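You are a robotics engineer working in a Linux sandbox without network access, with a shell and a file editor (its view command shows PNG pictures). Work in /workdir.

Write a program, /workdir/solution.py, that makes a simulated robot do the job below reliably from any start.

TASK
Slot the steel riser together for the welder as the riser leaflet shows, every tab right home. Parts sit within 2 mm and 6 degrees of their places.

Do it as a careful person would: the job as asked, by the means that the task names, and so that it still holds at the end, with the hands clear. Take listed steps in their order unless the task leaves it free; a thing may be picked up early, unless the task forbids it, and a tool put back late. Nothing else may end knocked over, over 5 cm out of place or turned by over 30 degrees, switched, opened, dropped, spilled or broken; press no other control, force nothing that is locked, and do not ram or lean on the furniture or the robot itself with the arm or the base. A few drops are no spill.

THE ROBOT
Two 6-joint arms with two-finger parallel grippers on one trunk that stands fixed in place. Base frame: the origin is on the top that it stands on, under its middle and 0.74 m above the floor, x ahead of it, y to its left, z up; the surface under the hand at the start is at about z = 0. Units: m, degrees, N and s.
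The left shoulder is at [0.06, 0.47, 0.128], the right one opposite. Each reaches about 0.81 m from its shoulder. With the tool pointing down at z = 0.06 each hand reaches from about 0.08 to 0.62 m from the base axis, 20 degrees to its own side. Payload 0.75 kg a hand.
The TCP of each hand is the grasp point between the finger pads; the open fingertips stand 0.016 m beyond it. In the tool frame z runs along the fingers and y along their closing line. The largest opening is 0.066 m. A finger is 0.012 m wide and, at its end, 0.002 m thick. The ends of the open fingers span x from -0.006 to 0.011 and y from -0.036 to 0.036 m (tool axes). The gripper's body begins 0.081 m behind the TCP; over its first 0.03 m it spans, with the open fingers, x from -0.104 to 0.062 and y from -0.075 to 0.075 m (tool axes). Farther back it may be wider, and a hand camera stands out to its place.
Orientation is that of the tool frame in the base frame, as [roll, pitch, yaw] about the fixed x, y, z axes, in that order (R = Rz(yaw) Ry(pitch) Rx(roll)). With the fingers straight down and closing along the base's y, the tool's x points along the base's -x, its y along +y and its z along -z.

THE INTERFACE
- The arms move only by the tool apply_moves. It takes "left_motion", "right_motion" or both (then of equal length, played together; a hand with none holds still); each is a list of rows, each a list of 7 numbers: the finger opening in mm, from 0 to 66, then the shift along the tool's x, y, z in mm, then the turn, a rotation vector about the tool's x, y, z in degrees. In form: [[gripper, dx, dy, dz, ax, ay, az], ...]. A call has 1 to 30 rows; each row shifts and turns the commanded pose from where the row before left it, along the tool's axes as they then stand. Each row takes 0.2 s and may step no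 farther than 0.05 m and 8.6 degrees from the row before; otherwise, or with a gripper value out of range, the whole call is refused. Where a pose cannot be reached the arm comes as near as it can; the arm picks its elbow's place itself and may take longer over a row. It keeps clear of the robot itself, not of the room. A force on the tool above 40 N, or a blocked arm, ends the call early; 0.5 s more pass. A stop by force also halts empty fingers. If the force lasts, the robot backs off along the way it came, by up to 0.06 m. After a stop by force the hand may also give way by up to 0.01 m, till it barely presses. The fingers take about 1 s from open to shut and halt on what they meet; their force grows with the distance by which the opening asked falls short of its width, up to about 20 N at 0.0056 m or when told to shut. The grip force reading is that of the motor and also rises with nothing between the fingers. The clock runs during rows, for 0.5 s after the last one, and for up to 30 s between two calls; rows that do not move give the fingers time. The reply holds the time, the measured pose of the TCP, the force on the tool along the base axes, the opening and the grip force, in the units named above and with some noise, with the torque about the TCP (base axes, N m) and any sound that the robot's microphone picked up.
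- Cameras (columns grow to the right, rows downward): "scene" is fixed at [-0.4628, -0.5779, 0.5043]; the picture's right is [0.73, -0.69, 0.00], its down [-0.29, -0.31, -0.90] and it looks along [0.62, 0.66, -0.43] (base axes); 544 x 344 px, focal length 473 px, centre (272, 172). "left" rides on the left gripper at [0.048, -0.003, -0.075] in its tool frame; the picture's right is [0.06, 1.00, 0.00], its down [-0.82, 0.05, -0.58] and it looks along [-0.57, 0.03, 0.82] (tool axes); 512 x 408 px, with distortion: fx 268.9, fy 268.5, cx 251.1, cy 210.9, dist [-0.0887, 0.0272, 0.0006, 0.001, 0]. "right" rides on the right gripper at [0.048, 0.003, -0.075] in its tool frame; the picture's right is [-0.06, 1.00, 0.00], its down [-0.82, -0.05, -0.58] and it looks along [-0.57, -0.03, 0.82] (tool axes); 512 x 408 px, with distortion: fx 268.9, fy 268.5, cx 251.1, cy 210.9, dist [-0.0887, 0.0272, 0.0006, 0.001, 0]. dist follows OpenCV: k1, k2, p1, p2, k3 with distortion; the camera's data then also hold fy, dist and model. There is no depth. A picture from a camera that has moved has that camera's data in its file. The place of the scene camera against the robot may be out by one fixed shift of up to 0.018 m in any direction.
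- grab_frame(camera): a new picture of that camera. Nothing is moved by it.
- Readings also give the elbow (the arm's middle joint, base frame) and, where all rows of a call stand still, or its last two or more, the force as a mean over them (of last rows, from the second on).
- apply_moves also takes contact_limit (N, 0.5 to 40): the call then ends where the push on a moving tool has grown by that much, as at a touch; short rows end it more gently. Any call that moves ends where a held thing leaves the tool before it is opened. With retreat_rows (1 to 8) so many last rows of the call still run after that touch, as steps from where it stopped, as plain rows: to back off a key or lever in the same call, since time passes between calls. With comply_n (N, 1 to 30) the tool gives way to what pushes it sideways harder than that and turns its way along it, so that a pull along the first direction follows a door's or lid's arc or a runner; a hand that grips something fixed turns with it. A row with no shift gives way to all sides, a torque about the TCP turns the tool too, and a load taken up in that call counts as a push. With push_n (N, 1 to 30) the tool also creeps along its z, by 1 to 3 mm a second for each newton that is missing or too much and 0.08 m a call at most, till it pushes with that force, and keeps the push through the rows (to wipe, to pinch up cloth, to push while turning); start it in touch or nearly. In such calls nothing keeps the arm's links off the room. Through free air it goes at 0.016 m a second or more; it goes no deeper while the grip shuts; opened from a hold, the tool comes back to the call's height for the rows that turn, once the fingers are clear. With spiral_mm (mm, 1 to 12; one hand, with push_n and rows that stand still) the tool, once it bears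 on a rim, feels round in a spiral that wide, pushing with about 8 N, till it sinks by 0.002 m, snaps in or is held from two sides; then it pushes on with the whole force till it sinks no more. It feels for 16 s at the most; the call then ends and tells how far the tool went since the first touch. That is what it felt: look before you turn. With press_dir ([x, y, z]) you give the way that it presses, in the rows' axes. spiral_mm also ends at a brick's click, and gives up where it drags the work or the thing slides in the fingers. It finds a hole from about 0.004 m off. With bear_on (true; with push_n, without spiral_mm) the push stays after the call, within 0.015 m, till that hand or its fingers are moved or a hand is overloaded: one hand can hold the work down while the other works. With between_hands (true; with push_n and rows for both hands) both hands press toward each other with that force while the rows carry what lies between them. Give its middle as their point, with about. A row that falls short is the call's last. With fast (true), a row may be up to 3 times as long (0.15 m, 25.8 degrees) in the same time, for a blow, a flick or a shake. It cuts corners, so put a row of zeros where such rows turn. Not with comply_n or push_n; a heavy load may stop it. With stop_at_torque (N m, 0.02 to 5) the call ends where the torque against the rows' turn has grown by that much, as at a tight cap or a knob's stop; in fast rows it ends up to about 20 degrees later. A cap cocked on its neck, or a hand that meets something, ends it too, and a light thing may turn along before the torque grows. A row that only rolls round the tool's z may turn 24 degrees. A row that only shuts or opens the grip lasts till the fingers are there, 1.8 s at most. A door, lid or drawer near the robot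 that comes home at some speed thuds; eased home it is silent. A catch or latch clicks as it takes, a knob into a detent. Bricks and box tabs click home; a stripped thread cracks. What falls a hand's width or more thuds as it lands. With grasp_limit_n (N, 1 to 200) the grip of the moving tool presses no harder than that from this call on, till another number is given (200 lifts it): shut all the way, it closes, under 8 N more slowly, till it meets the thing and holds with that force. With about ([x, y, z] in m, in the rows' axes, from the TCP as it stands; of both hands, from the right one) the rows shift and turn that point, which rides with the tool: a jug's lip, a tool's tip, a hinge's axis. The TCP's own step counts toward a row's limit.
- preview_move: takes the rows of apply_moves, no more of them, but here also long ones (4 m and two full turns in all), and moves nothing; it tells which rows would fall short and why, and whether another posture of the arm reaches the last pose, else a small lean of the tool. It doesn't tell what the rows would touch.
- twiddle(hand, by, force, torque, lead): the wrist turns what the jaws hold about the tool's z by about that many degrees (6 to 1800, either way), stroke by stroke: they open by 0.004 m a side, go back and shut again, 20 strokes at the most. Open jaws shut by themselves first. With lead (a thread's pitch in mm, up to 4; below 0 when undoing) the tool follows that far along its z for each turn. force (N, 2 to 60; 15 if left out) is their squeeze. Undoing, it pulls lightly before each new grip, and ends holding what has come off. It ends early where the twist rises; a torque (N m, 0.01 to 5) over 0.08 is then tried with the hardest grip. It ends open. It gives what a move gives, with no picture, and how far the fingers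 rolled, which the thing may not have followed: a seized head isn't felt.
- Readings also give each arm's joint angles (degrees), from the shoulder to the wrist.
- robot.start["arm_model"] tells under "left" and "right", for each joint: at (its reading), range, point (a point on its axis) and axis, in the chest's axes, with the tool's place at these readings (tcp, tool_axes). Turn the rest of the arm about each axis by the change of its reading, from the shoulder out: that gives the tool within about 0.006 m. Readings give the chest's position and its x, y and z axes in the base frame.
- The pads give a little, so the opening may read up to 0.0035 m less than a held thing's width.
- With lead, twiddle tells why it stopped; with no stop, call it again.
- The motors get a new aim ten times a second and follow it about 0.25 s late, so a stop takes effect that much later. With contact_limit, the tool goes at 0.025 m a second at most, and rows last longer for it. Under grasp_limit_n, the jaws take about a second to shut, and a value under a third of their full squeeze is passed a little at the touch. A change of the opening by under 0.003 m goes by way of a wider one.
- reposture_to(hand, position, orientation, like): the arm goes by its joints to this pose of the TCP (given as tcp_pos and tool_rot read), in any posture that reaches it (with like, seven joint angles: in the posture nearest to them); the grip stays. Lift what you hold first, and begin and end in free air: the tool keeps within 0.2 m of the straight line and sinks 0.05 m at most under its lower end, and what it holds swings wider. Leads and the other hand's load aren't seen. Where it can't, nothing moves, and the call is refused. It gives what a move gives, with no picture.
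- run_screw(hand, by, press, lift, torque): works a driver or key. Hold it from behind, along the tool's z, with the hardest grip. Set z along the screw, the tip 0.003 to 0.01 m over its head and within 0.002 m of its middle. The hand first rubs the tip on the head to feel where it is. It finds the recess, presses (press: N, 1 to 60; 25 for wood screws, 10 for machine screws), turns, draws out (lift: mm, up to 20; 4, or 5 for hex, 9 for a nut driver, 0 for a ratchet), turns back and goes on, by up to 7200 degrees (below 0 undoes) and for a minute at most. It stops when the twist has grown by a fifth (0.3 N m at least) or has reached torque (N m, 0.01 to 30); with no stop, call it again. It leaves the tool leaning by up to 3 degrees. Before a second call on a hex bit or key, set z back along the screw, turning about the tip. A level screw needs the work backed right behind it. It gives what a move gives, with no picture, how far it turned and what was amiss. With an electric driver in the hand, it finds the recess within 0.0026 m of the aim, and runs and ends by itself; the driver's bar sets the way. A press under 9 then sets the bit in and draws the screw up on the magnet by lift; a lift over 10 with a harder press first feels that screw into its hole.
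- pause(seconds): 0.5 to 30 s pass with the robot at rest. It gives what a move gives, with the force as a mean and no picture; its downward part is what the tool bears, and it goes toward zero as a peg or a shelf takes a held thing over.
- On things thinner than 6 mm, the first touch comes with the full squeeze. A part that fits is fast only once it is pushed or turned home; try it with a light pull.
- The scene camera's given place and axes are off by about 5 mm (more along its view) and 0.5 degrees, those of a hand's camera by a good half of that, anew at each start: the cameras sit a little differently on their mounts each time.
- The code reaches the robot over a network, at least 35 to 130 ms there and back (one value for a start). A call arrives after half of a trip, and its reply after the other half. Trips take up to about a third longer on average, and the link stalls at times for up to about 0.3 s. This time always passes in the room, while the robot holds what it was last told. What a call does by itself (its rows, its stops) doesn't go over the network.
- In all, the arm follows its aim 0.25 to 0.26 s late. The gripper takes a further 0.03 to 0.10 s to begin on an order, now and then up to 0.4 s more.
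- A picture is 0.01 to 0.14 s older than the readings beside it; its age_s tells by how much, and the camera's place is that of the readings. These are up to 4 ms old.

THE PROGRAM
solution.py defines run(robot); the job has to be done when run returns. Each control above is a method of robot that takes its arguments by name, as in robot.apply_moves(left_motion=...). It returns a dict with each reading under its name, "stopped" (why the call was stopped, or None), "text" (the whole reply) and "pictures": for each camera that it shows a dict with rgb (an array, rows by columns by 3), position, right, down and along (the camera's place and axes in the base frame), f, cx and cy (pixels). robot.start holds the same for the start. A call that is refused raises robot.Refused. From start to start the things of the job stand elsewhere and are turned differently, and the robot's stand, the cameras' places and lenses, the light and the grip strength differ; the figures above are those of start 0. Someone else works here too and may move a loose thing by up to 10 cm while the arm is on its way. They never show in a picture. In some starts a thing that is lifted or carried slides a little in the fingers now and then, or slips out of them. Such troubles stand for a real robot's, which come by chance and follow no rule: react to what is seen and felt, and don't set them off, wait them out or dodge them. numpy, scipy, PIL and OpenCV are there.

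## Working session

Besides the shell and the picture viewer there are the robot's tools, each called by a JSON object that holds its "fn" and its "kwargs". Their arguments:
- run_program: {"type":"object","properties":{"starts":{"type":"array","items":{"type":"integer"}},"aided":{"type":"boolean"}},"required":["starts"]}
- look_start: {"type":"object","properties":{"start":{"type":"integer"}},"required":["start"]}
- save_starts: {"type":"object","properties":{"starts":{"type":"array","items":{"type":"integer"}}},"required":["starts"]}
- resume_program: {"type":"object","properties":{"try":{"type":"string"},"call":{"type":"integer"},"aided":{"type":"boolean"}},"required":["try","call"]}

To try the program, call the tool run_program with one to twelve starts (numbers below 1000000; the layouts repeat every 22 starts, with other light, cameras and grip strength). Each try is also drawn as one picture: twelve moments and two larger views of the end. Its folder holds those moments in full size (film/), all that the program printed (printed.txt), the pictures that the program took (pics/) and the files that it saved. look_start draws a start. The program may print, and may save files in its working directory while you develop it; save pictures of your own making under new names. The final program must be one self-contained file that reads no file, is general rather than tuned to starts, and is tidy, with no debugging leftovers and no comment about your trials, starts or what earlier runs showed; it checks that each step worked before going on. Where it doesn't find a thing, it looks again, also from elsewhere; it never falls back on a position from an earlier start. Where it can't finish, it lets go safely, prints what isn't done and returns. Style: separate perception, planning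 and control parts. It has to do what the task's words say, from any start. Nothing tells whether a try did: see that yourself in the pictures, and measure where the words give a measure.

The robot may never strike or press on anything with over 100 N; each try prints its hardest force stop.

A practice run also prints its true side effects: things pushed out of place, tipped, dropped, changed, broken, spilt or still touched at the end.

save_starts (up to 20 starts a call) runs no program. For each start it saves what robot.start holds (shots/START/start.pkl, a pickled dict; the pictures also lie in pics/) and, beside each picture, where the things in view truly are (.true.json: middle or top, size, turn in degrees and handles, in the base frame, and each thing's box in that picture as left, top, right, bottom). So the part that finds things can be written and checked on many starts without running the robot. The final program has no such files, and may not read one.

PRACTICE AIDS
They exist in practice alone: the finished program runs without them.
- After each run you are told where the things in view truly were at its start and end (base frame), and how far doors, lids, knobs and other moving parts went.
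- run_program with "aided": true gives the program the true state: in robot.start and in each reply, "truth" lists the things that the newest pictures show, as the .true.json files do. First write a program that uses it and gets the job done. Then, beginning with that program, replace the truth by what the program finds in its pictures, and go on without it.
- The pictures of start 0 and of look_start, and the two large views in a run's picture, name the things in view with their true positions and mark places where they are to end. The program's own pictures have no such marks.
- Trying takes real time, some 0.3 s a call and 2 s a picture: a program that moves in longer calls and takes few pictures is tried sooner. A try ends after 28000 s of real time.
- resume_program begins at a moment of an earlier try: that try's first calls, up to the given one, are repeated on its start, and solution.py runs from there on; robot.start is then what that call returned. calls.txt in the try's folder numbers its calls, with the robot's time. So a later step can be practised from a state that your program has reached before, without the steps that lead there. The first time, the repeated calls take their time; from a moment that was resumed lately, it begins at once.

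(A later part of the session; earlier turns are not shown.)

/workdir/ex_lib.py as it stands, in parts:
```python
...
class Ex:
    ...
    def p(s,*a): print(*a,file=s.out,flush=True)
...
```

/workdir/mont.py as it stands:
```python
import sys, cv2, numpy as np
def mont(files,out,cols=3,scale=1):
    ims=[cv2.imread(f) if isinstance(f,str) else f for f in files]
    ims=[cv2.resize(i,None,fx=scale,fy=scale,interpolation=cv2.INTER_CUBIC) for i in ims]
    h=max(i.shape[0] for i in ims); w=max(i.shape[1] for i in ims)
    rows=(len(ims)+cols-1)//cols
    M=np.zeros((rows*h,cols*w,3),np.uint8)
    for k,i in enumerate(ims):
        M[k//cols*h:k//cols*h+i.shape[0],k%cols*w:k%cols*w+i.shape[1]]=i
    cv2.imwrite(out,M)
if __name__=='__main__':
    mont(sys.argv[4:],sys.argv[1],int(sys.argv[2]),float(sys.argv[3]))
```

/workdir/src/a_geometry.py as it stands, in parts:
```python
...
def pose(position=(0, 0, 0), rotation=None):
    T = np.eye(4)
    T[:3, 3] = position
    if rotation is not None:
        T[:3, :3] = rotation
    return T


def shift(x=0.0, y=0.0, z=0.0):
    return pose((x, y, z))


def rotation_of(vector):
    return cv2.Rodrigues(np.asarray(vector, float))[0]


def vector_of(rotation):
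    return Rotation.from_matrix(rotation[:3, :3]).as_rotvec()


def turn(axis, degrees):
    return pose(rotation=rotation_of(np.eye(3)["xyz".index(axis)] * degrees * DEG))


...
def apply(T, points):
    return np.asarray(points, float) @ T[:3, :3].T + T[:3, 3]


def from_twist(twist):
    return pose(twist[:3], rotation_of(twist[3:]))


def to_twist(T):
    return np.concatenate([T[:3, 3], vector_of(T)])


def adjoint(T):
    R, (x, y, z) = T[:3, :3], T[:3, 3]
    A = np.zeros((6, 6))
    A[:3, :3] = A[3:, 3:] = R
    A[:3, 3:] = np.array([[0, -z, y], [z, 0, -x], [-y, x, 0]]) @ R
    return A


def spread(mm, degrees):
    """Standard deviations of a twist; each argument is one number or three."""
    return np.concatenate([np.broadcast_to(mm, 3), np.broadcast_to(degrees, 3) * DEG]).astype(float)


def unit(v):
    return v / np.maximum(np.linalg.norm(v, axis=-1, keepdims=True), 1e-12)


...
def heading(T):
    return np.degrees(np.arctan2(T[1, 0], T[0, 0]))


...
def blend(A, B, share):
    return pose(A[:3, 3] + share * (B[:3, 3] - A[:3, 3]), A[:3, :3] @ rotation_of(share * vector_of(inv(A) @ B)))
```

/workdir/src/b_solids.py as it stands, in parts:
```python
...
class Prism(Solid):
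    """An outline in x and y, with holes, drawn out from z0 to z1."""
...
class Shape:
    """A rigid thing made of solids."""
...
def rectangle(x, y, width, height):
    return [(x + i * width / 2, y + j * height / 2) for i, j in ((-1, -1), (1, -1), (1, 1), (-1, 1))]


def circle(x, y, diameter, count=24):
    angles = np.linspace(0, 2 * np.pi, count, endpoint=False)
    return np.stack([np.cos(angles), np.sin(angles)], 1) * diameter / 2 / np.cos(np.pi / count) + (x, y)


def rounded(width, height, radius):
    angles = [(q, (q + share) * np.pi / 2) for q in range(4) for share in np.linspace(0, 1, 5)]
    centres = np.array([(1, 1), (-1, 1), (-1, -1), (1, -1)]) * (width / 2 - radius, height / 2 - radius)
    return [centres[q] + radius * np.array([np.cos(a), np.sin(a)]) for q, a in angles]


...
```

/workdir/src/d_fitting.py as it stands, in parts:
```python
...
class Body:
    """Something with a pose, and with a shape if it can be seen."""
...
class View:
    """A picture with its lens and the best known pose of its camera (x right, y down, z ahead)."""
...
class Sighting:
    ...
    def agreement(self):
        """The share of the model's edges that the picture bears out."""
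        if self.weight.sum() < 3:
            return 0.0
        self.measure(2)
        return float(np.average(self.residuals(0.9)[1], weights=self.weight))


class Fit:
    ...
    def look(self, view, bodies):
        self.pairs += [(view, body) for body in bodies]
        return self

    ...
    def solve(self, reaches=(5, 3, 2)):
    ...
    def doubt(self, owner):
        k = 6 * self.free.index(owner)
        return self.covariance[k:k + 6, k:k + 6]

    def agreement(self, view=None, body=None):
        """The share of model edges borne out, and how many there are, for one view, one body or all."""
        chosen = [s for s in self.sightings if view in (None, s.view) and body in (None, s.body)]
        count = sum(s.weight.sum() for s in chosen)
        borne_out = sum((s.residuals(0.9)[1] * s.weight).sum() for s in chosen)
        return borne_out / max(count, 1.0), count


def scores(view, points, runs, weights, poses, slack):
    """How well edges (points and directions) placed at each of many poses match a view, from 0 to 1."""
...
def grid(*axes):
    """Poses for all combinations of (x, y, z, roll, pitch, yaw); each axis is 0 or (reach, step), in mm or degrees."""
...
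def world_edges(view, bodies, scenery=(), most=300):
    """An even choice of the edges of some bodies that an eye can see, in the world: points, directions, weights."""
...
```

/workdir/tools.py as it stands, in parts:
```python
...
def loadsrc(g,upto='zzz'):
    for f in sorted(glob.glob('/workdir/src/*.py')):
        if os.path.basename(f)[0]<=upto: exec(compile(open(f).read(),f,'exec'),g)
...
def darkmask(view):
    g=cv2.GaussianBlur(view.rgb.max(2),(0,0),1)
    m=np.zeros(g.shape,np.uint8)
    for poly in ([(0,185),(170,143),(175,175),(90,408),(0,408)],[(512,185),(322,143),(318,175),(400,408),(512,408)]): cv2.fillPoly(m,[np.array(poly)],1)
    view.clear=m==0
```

View /workdir/v/a.png

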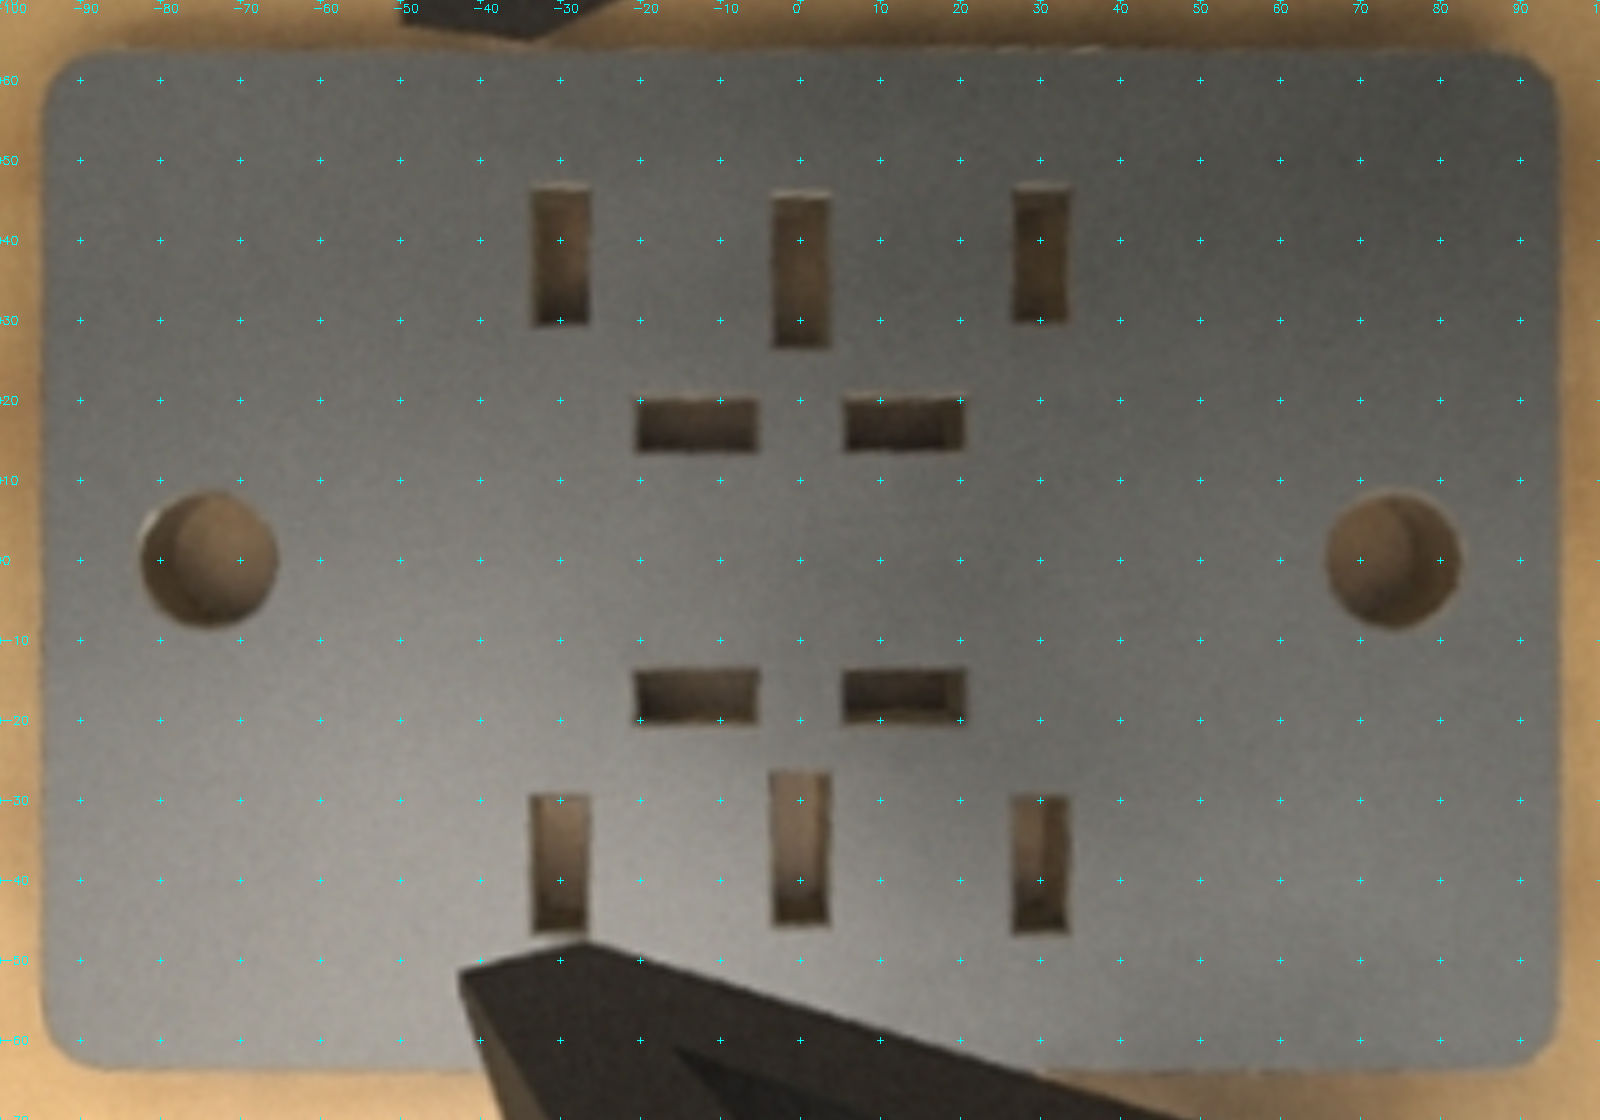

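```bash
cd /workdir; cat > kin.py <<'E'
class Chain:
    def __init__(self, model, chest):
        moving = [k for k, (low, high) in enumerate(model["range"]) if high > low]
        self.moving = moving
        self.at = np.array(model["at"])[moving] * DEG
        self.limits = np.array(model["range"])[moving] * DEG
        self.points = np.array(model["point"])[moving] * 1000 + chest
        self.axes = unit(np.array(model["axis"])[moving])
        self.tool = pose(np.array(model["tcp"]) * 1000 + chest, Rotation.from_matrix(np.array(model["tool_axes"]).T).as_matrix())
    def frames(self, q):
        T, frames = np.eye(4), []
        for point, axis, angle in zip(self.points, self.axes, q - self.at):
            R = rotation_of(axis * angle)
            T = T @ pose(point - R @ point, R)
            frames.append(T)
        return frames
    def forward(self, q):
        return self.frames(q)[-1] @ self.tool
    def jacobian(self, q):
        frames = self.frames(q)
        tool = frames[-1] @ self.tool
        axes = np.array([T[:3, :3] @ a for T, a in zip(frames, self.axes)])
        points = np.array([apply(T, p) for T, p in zip(frames, self.points)])
        return tool, np.vstack([(np.cross(axes, tool[:3, 3] - points) @ tool[:3, :3]).T, (axes @ tool[:3, :3]).T])
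    def inverse(self, T, q):
        q = np.array(q, float)
        for _ in range(30):
            tool, J = self.jacobian(q)
            step = np.linalg.solve(J, to_twist(inv(tool) @ T))
            q += step * min(1, 0.3 / max(np.abs(step).max(), 1e-9))
            if np.abs(step).max() < 1e-6: break
        return q
def tcp(r,h): return pose(np.array(r[h+'_tcp_pos'])*1000, Rotation.from_euler('xyz',r[h+'_tool_rot'],degrees=True).as_matrix())
E
cat > m2.py <<'E'
from tools import *
loadsrc(globals(),'d'); exec(open('kin.py').read())
slots=[rectangle(x,y*17,15.3,7.3) for x in(-13,13) for y in (-1,1)]+[rectangle(0,y*36,7.3,19.3) for y in(-1,1)]+[rectangle(x,y*38,7.3,17.3) for x in(-30,30) for y in (-1,1)]
sole=Body('sole',Shape(Prism(rounded(190,128,8),-12,0,slots+[circle(x,0,17.2) for x in(-74,74)],outline_step=4)),shift(130,50,12)@turn('z',-90))
out=[]
for s in (0,2):
  L=pickle.load(open(f'runs/006_start{s}/log.pkl','rb'))
  st=pickle.load(open(f'shots/{s}/start.pkl','rb'))
  for tag,h,r,rd in L:
    ch=Chain(st['arm_model'][h],np.array([0,0,128]))
    v=View(r['pictures'][h]); darkmask(v); T0=v.pose.copy()
    pts,al,w=world_edges(v,[sole],most=200)
    G=v.pose@grid(0,0,(10,10),(8,1),(8,1),(6,3))@inv(v.pose)
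    sc=scores(v,pts,al,w,G,5)
    v.pose=inv(G[sc.argmax()])@v.pose
    f=Fit([v],[sole]).look(v,[sole]).tie(v,spread(20,10),T0).solve((8,5,3,2,2))
    q0=np.array(rd[h+'_joint angles'])[ch.moving]*DEG
    Tt=tcp(rd,h); mount=inv(Tt)@T0
    q=ch.inverse(Tt,q0); q1=ch.inverse(v.pose@inv(mount),q)
    print(s,tag,'%.2f'%f.agreement()[0],(q/DEG).round(0),(q1-q)/DEG,'fk',gap(ch.forward(q0),Tt)[0].round(1),np.sqrt(np.diag(f.doubt(v))[:3]).max().round(2))
    out.append((s,h,q,T0,v.pose,mount,f.doubt(v),f.agreement()[0]))
pickle.dump(out,open('cal.pkl','wb'))
E
time python3 m2.py
```

```text
0 L 0.81 [ 82.  32.  61.  -5. 117.  -9.] [-1.83 -0.06  0.13  1.93  1.97  1.34] fk 0.7 1.49
0 L 0.77 [ 82.  36.  67.  -5. 106.  -8.] [-1.64 -0.01  0.01  1.77  2.16  1.68] fk 0.5 0.58
0 L 0.74 [82. 28. 84. -3. 85. -8.] [-1.78  0.06 -0.14  2.02  2.4   1.55] fk 0.7 0.36
0 L 0.77 [ 80.  14. 102.  -1.  64. -10.] [-1.95 -0.1   0.08  2.25  2.27  1.31] fk 0.6 0.41
0 L 0.83 [ 79.   1. 104.  -1.  75. -11.] [-2.25  0.06 -0.08  2.43  2.3   0.95] fk 0.7 1.08
0 L 0.75 [ 85.   8. 102.  -1.  70.  40.] [-2.   -0.2   0.2   2.03  2.27  1.35] fk 0.4 0.7
0 L 0.76 [81. 15. 90. -1. 76. 81.] [-1.83 -0.23  0.27  1.83  2.13  1.53] fk 0.6 0.73
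0 L 0.78 [69. 23. 90. 14. 74. 64.] [-1.9   0.2  -0.39  1.85  2.68  1.55] fk 0.1 0.57
0 L 0.78 [ 83.  18.  89.  -0.  75. 113.] [-1.69 -0.35  0.42  1.6   2.25  1.62] fk 0.2 0.56
0 L 0.82 [ 77.  13.  95.  -1.  73. -58.] [-1.9   0.17 -0.25  2.46  2.61  1.33] fk 0.7 0.62
0 L 0.81 [ 80.  15.  89.  -1.  76. -99.] [-1.8  -0.   -0.06  2.35  2.81  1.4 ] fk 0.5 0.67
0 L 0.79 [ 76.  -6. 125.   7.  42. -19.] [-2.41  0.02 -0.18  3.09  2.75  0.19] fk 0.3 0.52
0 B 0.78 [ 80.  11. 101.  -1.  68. -10.] [-1.88 -0.07  0.02  2.26  2.29  1.4 ] fk 0.5 0.59
0 B 0.77 [ 80.  11. 102.  -1.  68. -10.] [-2.01 -0.04 -0.01  2.36  2.35  1.17] fk 0.6 0.56
0 B 0.78 [ 80.  11. 102.  -1.  68. -10.] [-1.96 -0.06  0.03  2.33  2.32  1.26] fk 0.1 0.59
0 B 0.77 [ 80.  12. 101.  -1.  68. -10.] [-2.01  0.01 -0.06  2.39  2.35  1.15] fk 0.4 0.55
0 B 0.77 [ 80.  11. 101.  -1.  68. -10.] [-1.95 -0.05  0.02  2.31  2.3   1.29] fk 0.4 0.63
0 B 0.78 [ 80.  12. 102.  -1.  67. -10.] [-1.95  0.   -0.04  2.31  2.38  1.29] fk 0.4 0.51
0 R 0.74 [ 79.  47.  31.   0. 125.  15.] [-0.79 -0.8   0.35  4.95 -1.17  2.57] fk 0.3 2.35
0 R 0.72 [ 78.  49.  38.  -0. 115.  14.] [-0.63 -1.15  0.96  4.53 -1.53  2.53] fk 0.3 1.11
0 R 0.69 [81. 23. 88. -8. 64. 19.] [-0.21 -1.21  0.83  3.77 -1.19  2.82] fk 0.7 0.57
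0 R 0.73 [84. 10. 93. -8. 72. 21.] [ 0.09 -1.11  0.45  3.67 -0.97  3.12] fk 0.7 1.27
0 R 0.66 [86. 20. 85. -8. 70. 68.] [-0.33 -0.55 -0.31  3.68 -0.58  2.52] fk 0.8 0.7
0 R 0.71 [ 82.  23.  75.  -8.  76. 107.] [-0.79 -0.26 -0.84  3.86 -0.11  2.22] fk 0.9 1.18
0 R 0.74 [ 79.  19.  84.  -8.  71. -30.] [-0.68 -1.74  1.72  4.49 -1.7   2.14] fk 0.5 0.81
0 R 0.72 [ 86.   5. 114. -23.  39.  35.] [ 0.6  -1.13  0.67  2.23 -0.52  4.46] fk 0.3 0.55
2 L 0.80 [ 82.  32.  62.  -5. 116.  -8.] [ 1.15  0.77 -1.62 -3.39  0.7  -0.99] fk 0.2 1.51
2 L 0.73 [ 82.  35.  68.  -5. 106.  -8.] [ 1.21  0.78 -1.68 -3.43  0.83 -1.  ] fk 0.3 0.59
2 L 0.72 [81. 27. 84. -3. 84. -8.] [ 1.25  0.61 -1.26 -3.52  0.65 -0.91] fk 0.4 0.43
2 L 0.71 [ 80.  14. 103.  -1.  64. -10.] [ 1.31  0.47 -0.86 -3.54  0.36 -0.86] fk 0.6 0.46
2 L 0.79 [ 79.   1. 104.  -1.  75. -11.] [ 1.13  0.58 -1.04 -3.39  0.45 -1.12] fk 0.5 1.16
2 L 0.69 [ 85.   8. 102.  -0.  70.  40.] [ 1.41  0.55 -1.11 -3.44  0.56 -0.75] fk 0.4 0.63
2 L 0.74 [81. 14. 90. -0. 76. 81.] [ 1.78  0.67 -1.19 -3.76  0.5  -0.21] fk 0.3 0.68
2 L 0.77 [69. 22. 90. 14. 74. 65.] [ 1.61  0.47 -0.98 -3.58  0.36 -0.5 ] fk 0.6 0.54
2 L 0.77 [ 83.  17.  89.  -0.  75. 113.] [ 1.59  0.8  -1.43 -3.51  0.55 -0.54] fk 0.9 0.55
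2 L 0.79 [ 77.  13.  95.  -0.  73. -58.] [ 1.01  0.69 -1.16 -3.3   0.34 -1.05] fk 0.5 0.65
2 L 0.79 [ 80.  14.  90.  -1.  76. -99.] [ 0.98  1.1  -1.83 -3.25  0.75 -1.22] fk 0.5 0.77
2 L 0.74 [ 76.  -5. 125.   7.  42. -18.] [ 1.55  0.43 -0.58 -3.95  0.04 -0.44] fk 0.7 0.51
2 B 0.75 [ 80.  11. 102.  -0.  67. -10.] [ 1.2   0.5  -0.9  -3.39  0.35 -0.98] fk 0.3 0.62
2 B 0.72 [ 80.  11. 102.  -0.  67. -10.] [ 1.22  0.49 -0.94 -3.49  0.37 -0.94] fk 0.2 0.62
2 B 0.74 [ 80.  11. 102.  -1.  67. -10.] [ 1.18  0.47 -0.87 -3.41  0.29 -1.04] fk 0.4 0.63
2 B 0.72 [ 80.  12. 101.  -0.  68. -10.] [ 1.22  0.5  -0.93 -3.45  0.39 -0.96] fk 0.4 0.6
2 B 0.74 [ 80.  10. 101.  -1.  68. -10.] [ 1.23  0.52 -0.96 -3.44  0.41 -0.96] fk 0.6 0.65
2 B 0.73 [ 80.  12. 102.  -1.  67. -10.] [ 1.27  0.49 -0.92 -3.51  0.39 -0.91] fk 0.4 0.55
2 R 0.74 [ 79.  47.  31.   1. 125.  15.] [ 0.03  3.55 -6.6  -1.82  3.69 -5.66] fk 0.5 2.38
2 R 0.74 [ 78.  49.  39.   0. 114.  14.] [-0.01  1.97 -3.5  -1.66  2.04 -5.63] fk 0.3 0.99
2 R 0.70 [81. 23. 88. -8. 64. 19.] [-0.01  0.63 -1.11 -1.58  1.04 -5.71] fk 0.5 0.57
2 R 0.75 [84. 10. 93. -8. 72. 21.] [-0.05  0.58 -0.82 -1.66  0.74 -5.75] fk 0.5 1.49
2 R 0.67 [86. 20. 85. -9. 70. 69.] [-0.    0.13 -0.19 -1.93  0.56 -5.67] fk 0.5 0.73
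2 R 0.72 [ 81.  23.  74.  -8.  76. 107.] [ 0.2   0.17 -0.24 -2.03  0.95 -5.43] fk 0.4 1.24
2 R 0.75 [ 79.  19.  85.  -8.  71. -29.] [ 0.09  0.8  -1.16 -1.26  0.81 -5.75] fk 0.1 0.75
2 R 0.72 [ 86.   5. 114. -23.  39.  35.] [-0.01  0.31 -0.67 -1.51  0.84 -5.85] fk 0.2 0.63
real	0m15.542s
user	0m18.678s
sys	0m0.443s
```

```bash
cd /workdir; cat > m3.py <<'E'
from tools import *
loadsrc(globals(),'d'); exec(open('kin.py').read())
D=pickle.load(open('cal.pkl','rb'))
def torque(ch,q):
    fr=ch.frames(q); tool=fr[-1]@ch.tool
    axes=np.array([T[:3,:3]@a for T,a in zip(fr,ch.axes)]); pts=np.array([apply(T,p) for T,p in zip(fr,ch.points)])
    ms=[(1,(pts[1]+pts[2])/2,0.8),(2,(pts[2]+pts[4])/2,0.7),(5,apply(tool,[5,0,-110]),0.9)]
    return np.array([sum(m*9.81*np.cross(c-pts[j],-UP)@axes[j] for k,c,m in ms if k>=j) for j in range(6)])/1000
for s in (0,2):
  st=pickle.load(open(f'shots/{s}/start.pkl','rb'))
  for h in('left','right'):
    ch=Chain(st['arm_model'][h],np.array([0,0,128]))
    d=[x for x in D if x[0]==s and x[1]==h]
    for sag in (0,1):
      def res(p,raw=False):
        R=[]
        for _,_,q,T0,T1,mount,C,a in d:
            T=shift(*p[12:15])@ch.forward(q+p[:6]+sag*p[15:21]*torque(ch,q))@mount@from_twist(p[6:12])
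            e=to_twist(inv(T1)@T)
            if raw: R.append(np.r_[apply(T@inv(T1),[130,50,12])-[130,50,12],vector_of(T@inv(T1))/DEG]); continue
            R.append(np.linalg.solve(np.linalg.cholesky(C+np.diag(spread(0.15,0.03)**2)),e))
        if raw: return np.array(R)
        return np.concatenate(R+[p[:6]/(3*DEG),p[6:12]/spread(2,0.3),p[12:15]/0.5,p[15:21]/(np.array([1,.2,.2,1,1,1])*DEG)])
      r=least_squares(res,np.zeros(21),x_scale='jac'); p=r.x
      E=res(p,True)
      print(s,h,'cost %.1f'%r.cost,'off',p[:6]/DEG,'mount',p[6:9],p[9:12]/DEG,'base',p[12:15],'sag',p[15:]/DEG,'\n    rms',E.std(0),'max',np.abs(E).max(0))
    if h=='left': print(E[12:])
E
time python3 m3.py
```

```text
0 left cost 78.3 off [-1.43 -0.04  0.27  2.06  2.23  1.84] mount [ 0.1   1.23 -0.21] [-0.21 -0.11 -0.13] base [2.79 0.49 0.37] sag [0. 0. 0. 0. 0. 0.] 
    rms [0.25 0.3  0.15 0.07 0.14 0.06] max [0.58 0.71 0.4  0.2  0.34 0.16]
0 left cost 74.3 off [-1.47  0.02  0.47  2.08  2.26  1.79] mount [ 0.05  1.38 -0.34] [-0.23 -0.11 -0.12] base [2.53 0.63 0.21] sag [ 0.   -0.   -0.07 -0.54  0.02 -0.01] 
    rms [0.26 0.28 0.13 0.08 0.14 0.07] max [0.59 0.64 0.31 0.19 0.34 0.17]
[[ 0.32  0.07 -0.07  0.04 -0.02 -0.04]
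 [-0.01 -0.1  -0.07  0.02 -0.13  0.01]
 [ 0.18 -0.18  0.03  0.01 -0.09 -0.02]
 [ 0.05  0.14  0.06  0.02 -0.16  0.02]
 [ 0.05 -0.07  0.05  0.03 -0.06 -0.03]
 [ 0.1  -0.1   0.13 -0.04 -0.09 -0.02]]
0 right cost 60.5 off [-0.89 -0.33  0.19  4.   -1.07  2.06] mount [ 3.02  0.56 -3.48] [-0.4   0.21  0.09] base [-1.59 -1.72  0.57] sag [0. 0. 0. 0. 0. 0.] 
    rms [0.39 0.18 0.29 0.12 0.37 0.08] max [0.84 0.29 0.47 0.26 0.66 0.17]
0 right cost 45.5 off [-0.85 -0.71  0.94  4.04 -1.08  2.13] mount [ 2.93  0.72 -3.79] [-0.44  0.23  0.11] base [-1.27 -0.8   0.18] sag [-0.    0.04 -0.15 -1.07 -0.09  0.09] 
    rms [0.37 0.19 0.17 0.16 0.33 0.09] max [0.56 0.37 0.3  0.28 0.59 0.16]
2 left cost 47.4 off [ 1.36  0.45 -0.67 -3.63  0.22 -0.75] mount [ 0.91 -0.58 -2.48] [-0.06 -0.08 -0.06] base [-0.27 -2.52 -0.83] sag [0. 0. 0. 0. 0. 0.] 
    rms [0.15 0.12 0.22 0.07 0.13 0.05] max [0.45 0.28 0.48 0.2  0.3  0.13]
2 left cost 33.5 off [ 1.35  1.18 -0.66 -3.62  0.24 -0.75] mount [ 0.91 -0.42 -2.75] [-0.11 -0.07 -0.06] base [-0.51 -1.07 -0.38] sag [-0.   -0.07 -0.1  -0.28  0.   -0.03] 
    rms [0.17 0.11 0.16 0.07 0.14 0.05] max [0.48 0.24 0.49 0.19 0.35 0.14]
[[ 0.11 -0.05  0.1   0.02 -0.1  -0.01]
 [-0.25  0.05 -0.1   0.02 -0.01 -0.01]
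 [-0.13  0.03  0.01  0.07 -0.08  0.03]
 [-0.04 -0.09  0.04 -0.01 -0.05  0.01]
 [ 0.03 -0.03 -0.02 -0.01 -0.05  0.  ]
 [ 0.05 -0.06 -0.   -0.    0.01  0.03]]
2 right cost 21.9 off [ 0.17  0.16  0.14 -1.58  0.42 -5.42] mount [-1.5   3.13 -0.12] [-0.18  0.01 -0.04] base [ 0.32  1.68 -0.16] sag [0. 0. 0. 0. 0. 0.] 
    rms [0.11 0.22 0.18 0.08 0.13 0.06] max [0.24 0.39 0.33 0.13 0.27 0.11]
2 right cost 16.3 off [ 0.24  0.42 -0.49 -1.63  0.5  -5.34] mount [-1.51  3.01  0.06] [-0.15  0.04 -0.01] base [0.4  0.85 0.05] sag [ 0.   -0.02  0.11 -0.34  0.27  0.13] 
    rms [0.1  0.2  0.14 0.12 0.13 0.06] max [0.18 0.31 0.26 0.24 0.23 0.1 ]
real	0m21.946s
user	0m22.057s
sys	0m0.076s
```

```bash
cd /workdir; cat > m4.py <<'E'
from tools import *
loadsrc(globals(),'d'); exec(open('kin.py').read())
st=pickle.load(open('shots/0/start.pkl','rb')); h='left'
ch=Chain(st['arm_model'][h],np.array([0,0,128]))
H=pickle.load(open('runs/006_start0/hist.pkl','rb'))
Q=[];C=[]
for p,R,rd in H:
    q0=np.array(rd[h+'_joint angles'])[ch.moving]*DEG
    Q.append(ch.inverse(tcp(rd,h),q0)/DEG); C.append(ch.inverse(pose(p*1000,R),q0)/DEG)
Q=np.array(Q);C=np.array(C)
im=np.full((900,1400,3),255,np.uint8)
for j in range(6):
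    m=C[:,j].mean(); y0=75+150*j
    for A,col in((C,(0,0,255)),(Q,(255,0,0))):
        cv2.polylines(im,[np.stack([np.arange(len(A))*14+20,y0-(A[:,j]-m)*45],1).astype(np.int32)],False,col,1)
    cv2.line(im,(5,y0),(5,y0-45),(0,0,0),2)
cv2.imwrite('v/a.png',im)
print((Q-C).min(0),(Q-C).max(0))
E
python3 m4.py
```

```text
[-0.31 -0.55 -0.6  -0.61 -0.29  0.01] [ 0.29  1.08  0.65 -0.46  0.57  0.61]
```

View /workdir/v/a.png

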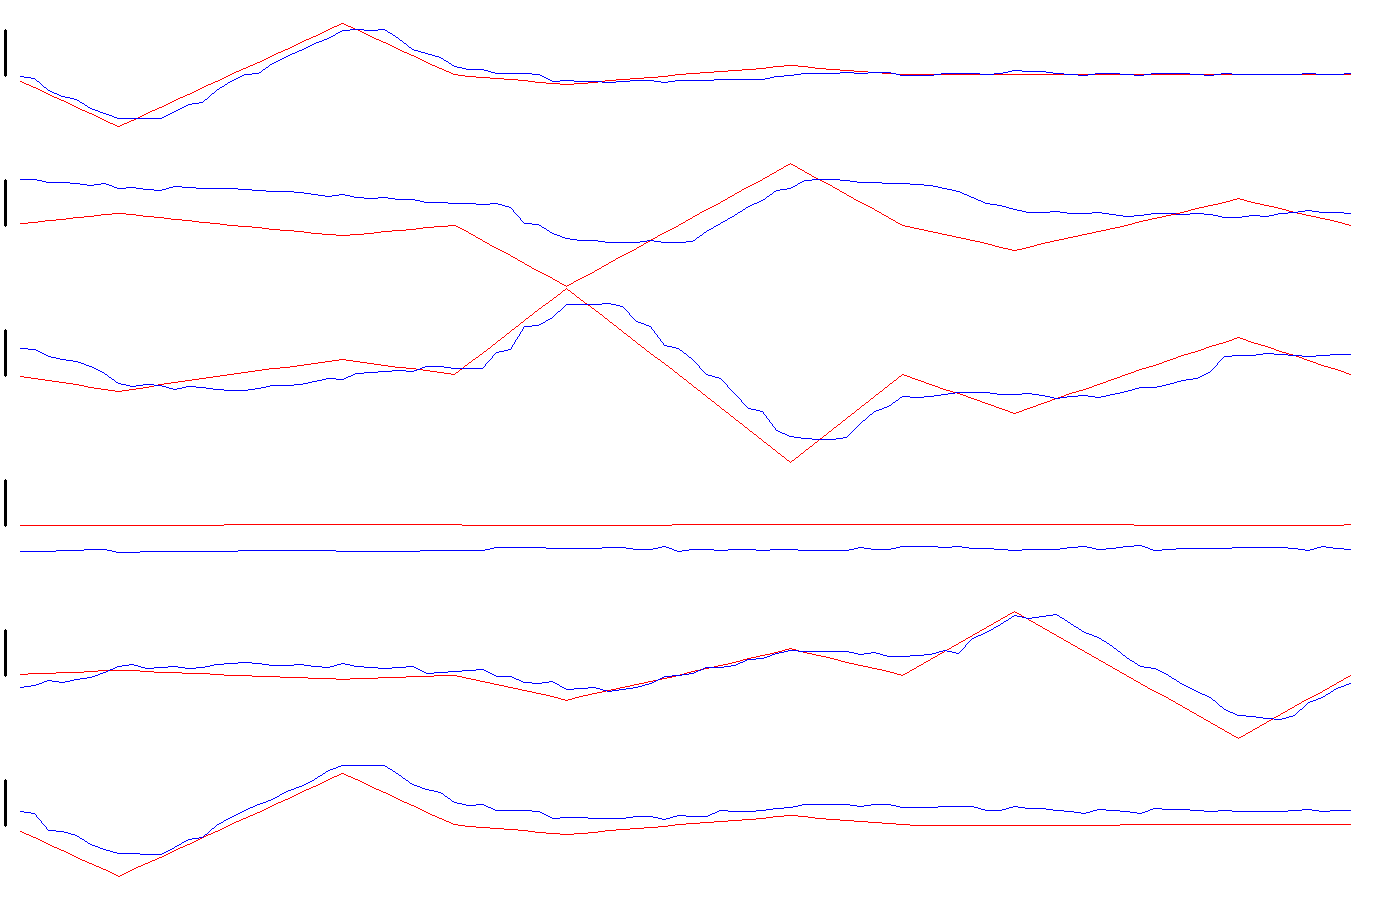

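```bash
cd /workdir; cat > src/e_kinematics.py <<'E'
# ======================================================================================
# Perception of the arms themselves: where a hand truly is when its motors give a reading.
# ======================================================================================


class Chain:
    """The joints of one arm as its motors see them."""

    def __init__(self, model, chest):
        self.moving = [k for k, (low, high) in enumerate(model["range"]) if high > low]
        self.at = np.array(model["at"])[self.moving] * DEG
        self.limits = np.array(model["range"])[self.moving] * DEG
        self.points = np.array(model["point"])[self.moving] * 1000 + chest
        self.axes = unit(np.array(model["axis"])[self.moving])
        axes = Rotation.from_matrix(np.array(model["tool_axes"]).T).as_matrix()
        self.tool = pose(np.array(model["tcp"]) * 1000 + chest, axes)

    def layout(self, q):
        """The tool's pose, and a point on and the direction of each joint's axis."""
        T, points, axes = np.eye(4), [], []
        for point, axis, angle in zip(self.points, self.axes, q - self.at):
            R = rotation_of(axis * angle)
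            T = T @ pose(point - R @ point, R)
            points.append(apply(T, point))
            axes.append(T[:3, :3] @ axis)
        return T @ self.tool, np.array(points), np.array(axes)

    def forward(self, q):
        return self.layout(q)[0]

    def jacobian(self, q):
        tool, points, axes = self.layout(q)
        return tool, np.vstack([(np.cross(axes, tool[:3, 3] - points) @ tool[:3, :3]).T, (axes @ tool[:3, :3]).T])

    def inverse(self, T, seed):
        """Joint angles near the seed that give a pose, or None."""
        q = np.array(seed, float)
        for _ in range(40):
            tool, J = self.jacobian(q)
            step = np.linalg.lstsq(J, to_twist(inv(tool) @ T), rcond=None)[0]
            if np.abs(step).max() < 1e-5:
                return q + step
            q += step * min(1.0, 0.35 / np.abs(step).max())
        return None

    def gravity(self, q, load):
        """Rough torques (N m) of the links' weight and a load (kg) about the joints."""
        tool, points, axes = self.layout(q)
        centres = np.array([(points[1] + points[2]) / 2, (points[2] + points[4]) / 2, apply(tool, (5, 0, -110)), tool[:3, 3]])
        masses = np.array([0.8, 0.7, 0.9, load]) * (np.array([1, 2, 5, 5]) >= np.arange(6)[:, None])
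        return 9.81e-3 * np.einsum("jm,jmk,jk->j", masses, np.cross(centres - points[:, None], -UP), axes)


class ArmModel:
    """A chain with its errors: joint zeros, sag under weight, the foot's place and the camera's seat."""

    SIGMA = np.concatenate([np.full(6, 3 * DEG), np.array([0.01, 0.1, 0.15, 0.5, 0.3, 0.01]) * DEG, [2.0, 2.0, 1.0], spread(2.5, 0.3)])

    def __init__(self, chain, mount):
        self.chain, self.mount = chain, mount
        self.errors = np.zeros(len(self.SIGMA))

    @property
    def seat(self):
        """The camera's pose in the tool frame."""
        return self.mount @ from_twist(self.errors[15:])

    def bend(self, q, load):
        return self.errors[:6] + self.errors[6:12] * self.chain.gravity(q, load)

    def tool(self, q, load=0.0):
        return pose(self.errors[12:15]) @ self.chain.forward(q + self.bend(q, load))

    def camera(self, q, load=0.0):
        """The camera's pose and how its twist changes with the errors."""
        tool, J = self.chain.jacobian(q + self.bend(q, load))
        camera = pose(self.errors[12:15]) @ tool @ self.seat
        J = adjoint(inv(self.seat)) @ J
        return camera, np.hstack([J, J * self.chain.gravity(q, load), np.vstack([camera[:3, :3].T, np.zeros((3, 3))]), np.eye(6)])

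    def reading_for(self, tool, seed, load=0.0):
        """The joint readings at which the tool truly has a pose, or None."""
        q = self.chain.inverse(pose(-self.errors[12:15]) @ tool, seed)
        return None if q is None else q - self.bend(q - self.errors[:6], load)


class Calibration:
    """Fits both arms' errors and the sole plate's place to camera poses measured against that plate."""

    def __init__(self, models, sole):
        self.models, self.sole = list(models), sole
        self.records = []

    def add(self, model, q, load, camera, doubt):
        root = np.linalg.cholesky(np.linalg.inv(doubt + np.diag(spread(0.25, 0.06) ** 2))).T
        self.records.append((model, q, load, inv(self.sole.pose) @ camera, root))

    def solve(self, move_sole=True):
        size = len(ArmModel.SIGMA)
        for _ in range(6):
            prior = 1 / np.concatenate([ArmModel.SIGMA] * len(self.models) + [[1e3, 1e3, 10] if move_sole else [1e-6] * 3])
            rows, residuals = [np.diag(prior)], [prior * np.concatenate([m.errors for m in self.models] + [np.zeros(3)])]
            for model, q, load, seen, root in self.records:
                camera, slope = model.camera(q, load)
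                J = np.zeros((6, len(prior)))
                J[:, size * self.models.index(model):][:, :size] = slope
                J[:, -3:] = -adjoint(inv(seen))[:, [0, 1, 5]]
                residual = root @ to_twist(inv(self.sole.pose @ seen) @ camera)
                trust = (1 + residual @ residual / 40) ** -0.5
                rows.append(trust * root @ J)
                residuals.append(trust * residual)
            step = -np.linalg.lstsq(np.vstack(rows) / prior, np.concatenate(residuals), rcond=None)[0] / prior
            for k, model in enumerate(self.models):
                model.errors += step[size * k:][:size]
            self.sole.pose = self.sole.pose @ shift(*step[-3:-1]) @ turn("z", step[-1] / DEG)


E
cat > src/h_control.py <<'E'
# ======================================================================================
# Control: the two arms.
# ======================================================================================


class Trouble(Exception):
    """A step did not work."""


class Link:
    """The robot and its newest readings."""

    def __init__(self, robot):
        self.robot, self.reading = robot, robot.start
        self.arms = {side: Arm(self, side) for side in ("left", "right")}

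    def take(self, reply):
        self.reading = reply
        for arm in self.arms.values():
            arm.read()
        return reply


class Arm:
    """One arm. Poses given to it and by it are true ones; its model turns them into motor terms."""

    DEAD_BAND = np.array([0.24, 0.5, 0.52, 0.4, 0.38, 0.25]) * DEG
    FINE = np.array([0.02, 0.03, 0.03, 0.06, 0.06, 0.1]) * DEG

    def __init__(self, link, side):
        self.link, self.side = link, side
        start = link.reading
        self.chain = Chain(start["arm_model"][side], np.array(start["chest position"]) * 1000)
        self.model = ArmModel(self.chain, inv(self.read_pose()) @ View(start["pictures"][side]).pose)
        self.q = self.chain.at.copy()
        self.command = self.chain.forward(self.q)
        self.slack = np.zeros(6)
        self.opening = OPEN
        self.load = 0.0
        self.drift = np.eye(4)

    def value(self, name):
        return self.link.reading[f"{self.side}_{name}"]

    def read_pose(self):
        return pose(np.array(self.value("tcp_pos")) * 1000, Rotation.from_euler("xyz", self.value("tool_rot"), degrees=True).as_matrix())

    def read(self):
        """Joint angles from both the joint and the tool readings, which are rounded differently."""
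        q = np.array(self.value("joint angles"))[self.chain.moving] * DEG
        tool, J = self.chain.jacobian(q)
        weight = 1 / spread(0.08, 0.04)
        rows = np.vstack([J * weight[:, None], np.eye(6) / (0.05 * DEG)])
        self.q = q + np.linalg.lstsq(rows, np.append(to_twist(inv(tool) @ self.read_pose()) * weight, np.zeros(6)), rcond=None)[0]

    @property
    def width(self):
        return self.value("width") * 1000

    @property
    def tool(self):
        return self.drift @ self.model.tool(self.q, self.load)

    def joints_for(self, tool, seed=None):
        return self.model.reading_for(inv(self.drift) @ tool, self.q if seed is None else seed, self.load)

    def rows_through(self, commands, opening):
        rows, last = [], self.command
        for command in commands:
            twist = to_twist(inv(last) @ command)
            rows.append([float(v) for v in (opening, *twist[:3], *(twist[3:] / DEG))])
            last = command
        return rows

    def send(self, commands, **options):
        """Play commanded poses (in motor terms); False if the robot stopped or fell short."""
        for first in range(0, len(commands), 30):
            part = commands[first:first + 30]
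            before, aim = self.q, self.chain.inverse(self.command, self.q)
            reply = self.link.take(self.link.robot.apply_moves(**{f"{self.side}_motion": self.rows_through(part, self.opening)}, **options))
            if reply["stopped"] or "out of reach" in reply["text"]:
                self.command, self.slack = self.chain.forward(self.q), np.zeros(6)
                return False
            self.command = part[-1]
            end = self.chain.inverse(self.command, self.q)
            if aim is not None and end is not None:
                moved, asked = self.q - before, end - aim
                self.slack = np.clip(self.slack + asked - moved, -self.DEAD_BAND, self.DEAD_BAND)
                sliding = (np.abs(moved) > 0.1 * DEG) & (moved * asked > 0)
                self.slack[sliding] = (np.sign(moved) * self.DEAD_BAND)[sliding]
        return True

    def path(self, tools):
        """Joint readings along straight lines through some tool poses, or None where that can't be followed."""
        joints, q, last = [], self.q, self.tool
        for tool in tools:
            distance, angle = gap(last, tool)
            count = int(np.ceil(max(distance / 30, angle / 7, 1)))
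            for share in np.arange(1, count + 1) / count:
                q = self.joints_for(blend(last, tool, share), q)
                if q is None or np.any(q < self.chain.limits[:, 0] + DEG) or np.any(q > self.chain.limits[:, 1] - DEG):
                    return None
                joints.append(q)
            last = tool
        return joints

    def travel(self, *tools, **options):
        joints = self.path(tools)
        if joints is None:
            raise Trouble(f"the {self.side} hand can't reach a place")
        return self.send([self.chain.forward(q) for q in joints], **options)

    def nudge(self, tool, **options):
        """One small step toward a pose, with each joint's command led across its dead band."""
        error = self.joints_for(tool) - self.q
        lead = np.sign(error) * self.DEAD_BAND * np.clip(np.abs(error) / self.FINE - 0.5, 0, 1)
        change = error + np.where(np.abs(error) > self.FINE, lead - self.slack, -0.3 * self.slack)
        command = self.chain.forward(self.chain.inverse(self.command, self.q) + change)
        return self.send([command, command], **options)

    def grip(self, opening, **options):
        self.opening = opening
        return self.send([self.command] * 2, **options)


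E
cat > src/c_parts.py <<'E'
# ======================================================================================
# The kit, as drawn on the leaflet and measured on the parts.
# ======================================================================================

OPEN = 66.0

SOLE = Shape(Prism(rounded(190, 128, 8), -12, 0, outline_step=4, holes=[
    *(rectangle(x, y, 15.3, 7.3) for x in (-13, 13) for y in (-17, 17)),
    *(rectangle(0, y, 7.3, 19.3) for y in (-36, 36)),
    *(rectangle(x, y, 7.3, 17.3) for x in (-30, 30) for y in (-38, 38)),
    *(circle(x, 0, 17.2) for x in (-74, 74))]))

E
cat > exlib2.py <<'E'
import pickle,time
np.set_printoptions(precision=2,suppress=True,linewidth=170)
LOG=[];OUT=open('ex.txt','w')
def P(*a): print(*a,file=OUT,flush=True)
DOWN=turn('y',180)
def hand(p,yaw=0,pitch=0): return pose(p)@turn('z',yaw)@turn('y',pitch)@DOWN
def aimat(arm,target,yaw,pitch,dist,up=0):
    T=hand((0,0,0),yaw,pitch); seat=arm.model.seat
    d=turn('y',up)[:3,:3]@seat[:3,2]
    T[:3,3]=np.array(target)-T[:3,:3]@(seat[:3,3]+d*dist); return T
def darkmask(view):
    m=np.zeros(view.clear.shape,np.uint8)
    for poly in ([(0,185),(170,143),(175,175),(90,408),(0,408)],[(512,185),(322,143),(318,175),(400,408),(512,408)]): cv2.fillPoly(m,[np.array(poly)],1)
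    view.clear=m==0
def look(link,side,tag=''):
    arm=link.arms[side]
    r=link.robot.grab_frame(camera=side); p=r['pictures'][side]
    v=View(p); v.pose=arm.tool@arm.model.seat
    LOG.append(dict(tag=tag,side=side,pic=p,pose=v.pose.copy(),tools={s:a.tool for s,a in link.arms.items()},widths={s:a.width for s,a in link.arms.items()},seat=arm.model.seat,q=arm.q,truth=r.get('truth')))
    return v
def T_of(name,link,k=0):
    x=[t for t in link.robot.start['truth'] if t['name']==name][k]
    return pose(np.array(x['centre'])*1000)@turn('z',x['yaw'])
def calibrate(link):
    sole=Body('sole',SOLE,T_of('slotted sole plate',link)@shift(0,0,6))
    cal=Calibration([a.model for a in link.arms.values()],sole); S=sole.pose[:3,3].copy()
    L,R=link.arms['left'],link.arms['right']
    for arm,sg in((L,1),(R,-1)):
        L.travel(hand((250,330,230))); R.travel(hand((250,-300,230)))
        for yaw,pitch,dist,up in [(-90,0,200,5),(-90,15,160,5),(-90,-25,170,10),(-30,0,170,15),(-150,0,170,15)]:
            arm.travel(aimat(arm,S,sg*yaw,pitch,dist,up)); arm.send([arm.command])
            v=look(link,arm.side,'cal'); darkmask(v); T0=v.pose.copy()
            pts,al,w=world_edges(v,[sole],most=200)
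            G=v.pose@grid(0,0,(10,10),(8,1),(8,1),(6,3))@inv(v.pose)
            v.pose=inv(G[scores(v,pts,al,w,G,5).argmax()])@v.pose
            f=Fit([v],[sole]).look(v,[sole]).tie(v,spread(20,10),T0).solve((8,5,3,2,2))
            P('cal',arm.side,np.round(f.agreement(),2),np.round(gap(T0,v.pose),2))
            cal.add(arm.model,arm.q,0,v.pose,f.doubt(v)); cal.solve()
        P(arm.model.errors[:12]/DEG,arm.model.errors[12:18],sole.pose[:3,3],heading(sole.pose))
    L.travel(hand((250,330,230))); R.travel(hand((250,-300,230)))
    return sole
def settle(arm,T,n=8,tol=0.25,show=False):
    for i in range(n):
        e=to_twist(inv(T)@arm.tool)
        if show: P('  ',i,e[:3],e[3:]/DEG,'q',(arm.joints_for(T)-arm.q)/DEG,'s',arm.slack/DEG)
        if np.linalg.norm(e[:3])<tol and np.linalg.norm(e[3:])<tol*0.7*DEG: break
        arm.nudge(T)
def save(): pickle.dump(LOG,open('log.pkl','wb'))
E
cat > ex3.py <<'E'
def run(robot):
  try:
    link=Link(robot); t0=time.time()
    sole=calibrate(link); P('time',time.time()-t0)
    L,R=link.arms['left'],link.arms['right']
    P(robot.preview_move(right_motion=[[66,240,300,150,0,0,0]]))
    P(robot.preview_move(right_motion=[[66,20,30,15,0,0,0]]))
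    T=hand((130,50,90),-90); L.travel(T); settle(L,T,12,0.1,True)
    for d in [(0,0,-2),(0,0,-4),(1,0,-4),(1,1,-4),(0,0,-4),(0,0,10)]:
        P(d); settle(L,pose(d)@T,6,0.15,True)
    for z in range(8,-14,-2):
        L.nudge(shift(0,0,z)@T); P(z,to_twist(inv(shift(0,0,z)@T)@L.tool)[:3])
    L.travel(hand((150,120,160),-90,0))
    L.travel(hand((220,250,100),0,0))
    for g in (66,50,34,18,6,0):
        L.grip(g); L.grip(g); look(link,'left','fing')
    L.travel(hand((200,150,150),0,0))
    for yaw,g in((0,66),(-45,30),(-90,30),(-135,30),(-180,30),(-90,0),(0,6)):
        L.travel(hand((150,20,70),yaw,0)); L.grip(g); L.grip(g)
        if yaw==0 and g==66: R.travel(aimat(R,(150,20,100),90,-40,190,10))
        look(link,'right','other')
  finally: save()
E
cat src/*.py exlib2.py ex3.py > solution.py
```

```text
(no output)
```

{"fn": "run_program", "kwargs": {"starts": [0], "aided": true}}

```text
start 0: the program crashed; ended at 164 s after 141 calls; force stops 0; side effects: none; picture: runs/007_start0/film.png
truly, at the start (base frame, m): cheek plate middle [0.107, 0.336, 0.045], turned 20.0 degrees; cross web middle [0.138, 0.25, 0.04], turned 20.0 degrees; tabbed gusset middle [0.132, -0.113, 0.034], turned 0.0 degrees; short bush middle [-0.005, -0.214, 0.011], turned 165.0 degrees; cheek plate middle [0.122, 0.293, 0.045], turned 20.0 degrees; cross web middle [0.154, 0.206, 0.04], turned 20.0 degrees; tabbed gusset middle [0.132, -0.159, 0.034], turned 0.0 degrees; short bush middle [-0.013, -0.124, 0.011], turned 166.0 degrees; slotted top plate middle [0.196, -0.159, 0.021], turned -90.0 degrees; tall boss middle [0.316, -0.312, 0.014], turned 169.0 degrees; brass pilot middle [0.264, -0.102, 0.02], turned 85.0 degrees; riser leaflet middle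 [0.402, -0.012, 0.133], turned -94.0 degrees; bush rack middle [0.13, -0.175, 0.009], turned -90.0 degrees; slotted sole plate middle [0.13, 0.05, 0.006], turned -90.0 degrees; plate rack middle [0.13, 0.271, 0.008], turned -70.0 degrees; red guide post middle [0.436, -0.438, 0.043], turned -90.0 degrees
truly, at the end (base frame, m): cheek plate middle [0.107, 0.336, 0.045], turned 20.0 degrees; cross web middle [0.138, 0.25, 0.04], turned 20.0 degrees; tabbed gusset middle [0.132, -0.113, 0.034], turned 0.0 degrees; short bush middle [-0.005, -0.214, 0.011], turned 165.0 degrees; cheek plate middle [0.122, 0.293, 0.045], turned 20.0 degrees; cross web middle [0.154, 0.206, 0.04], turned 20.0 degrees; tabbed gusset middle [0.132, -0.159, 0.034], turned 0.0 degrees; short bush middle [-0.013, -0.124, 0.011], turned 166.0 degrees; slotted top plate middle [0.196, -0.159, 0.021], turned -90.0 degrees; tall boss middle [0.316, -0.312, 0.014], turned 169.0 degrees; brass pilot middle [0.264, -0.102, 0.02], turned 85.0 degrees; slotted sole plate middle [0.13, 0.05, 0.006], turned -90.0 degrees; bush rack middle [0.13, -0.175, 0.009], turned -90.0 degrees; riser leaflet middle [0.402, -0.012, 0.133], turned -94.0 degrees; plate rack middle [0.13, 0.271, 0.008], turned -70.0 degrees
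Traceback (most recent call last):
  File "solution.py", line 869, in run
    L.travel(hand((150,20,70),yaw,0)); L.grip(g); L.grip(g)
    ~~~~~~~~^^^^^^^^^^^^^^^^^^^^^^^^^
  File "solution.py", line 788, in travel
    return self.send([self.chain.forward(q) for q in joints], **options)
           ~~~~~~~~~^^^^^^^^^^^^^^^^^^^^^^^^^^^^^^^^^^^^^^^^^^^^^^^^^^^^
  File "solution.py", line 757, in send
    reply = self.link.take(self.link.robot.apply_moves(**{f"{self.side}_motion": self.rows_through(part, self.opening)}, **options))
                           ~~~~~~~~~~~~~~~~~~~~~~~~~~~^^^^^^^^^^^^^^^^^^^^^^^^^^^^^^^^^^^^^^^^^^^^^^^^^^^^^^^^^^^^^^^^^^^^^^^^^^^^^
Refused: row 1 steps farther than a row can; nothing moved
```

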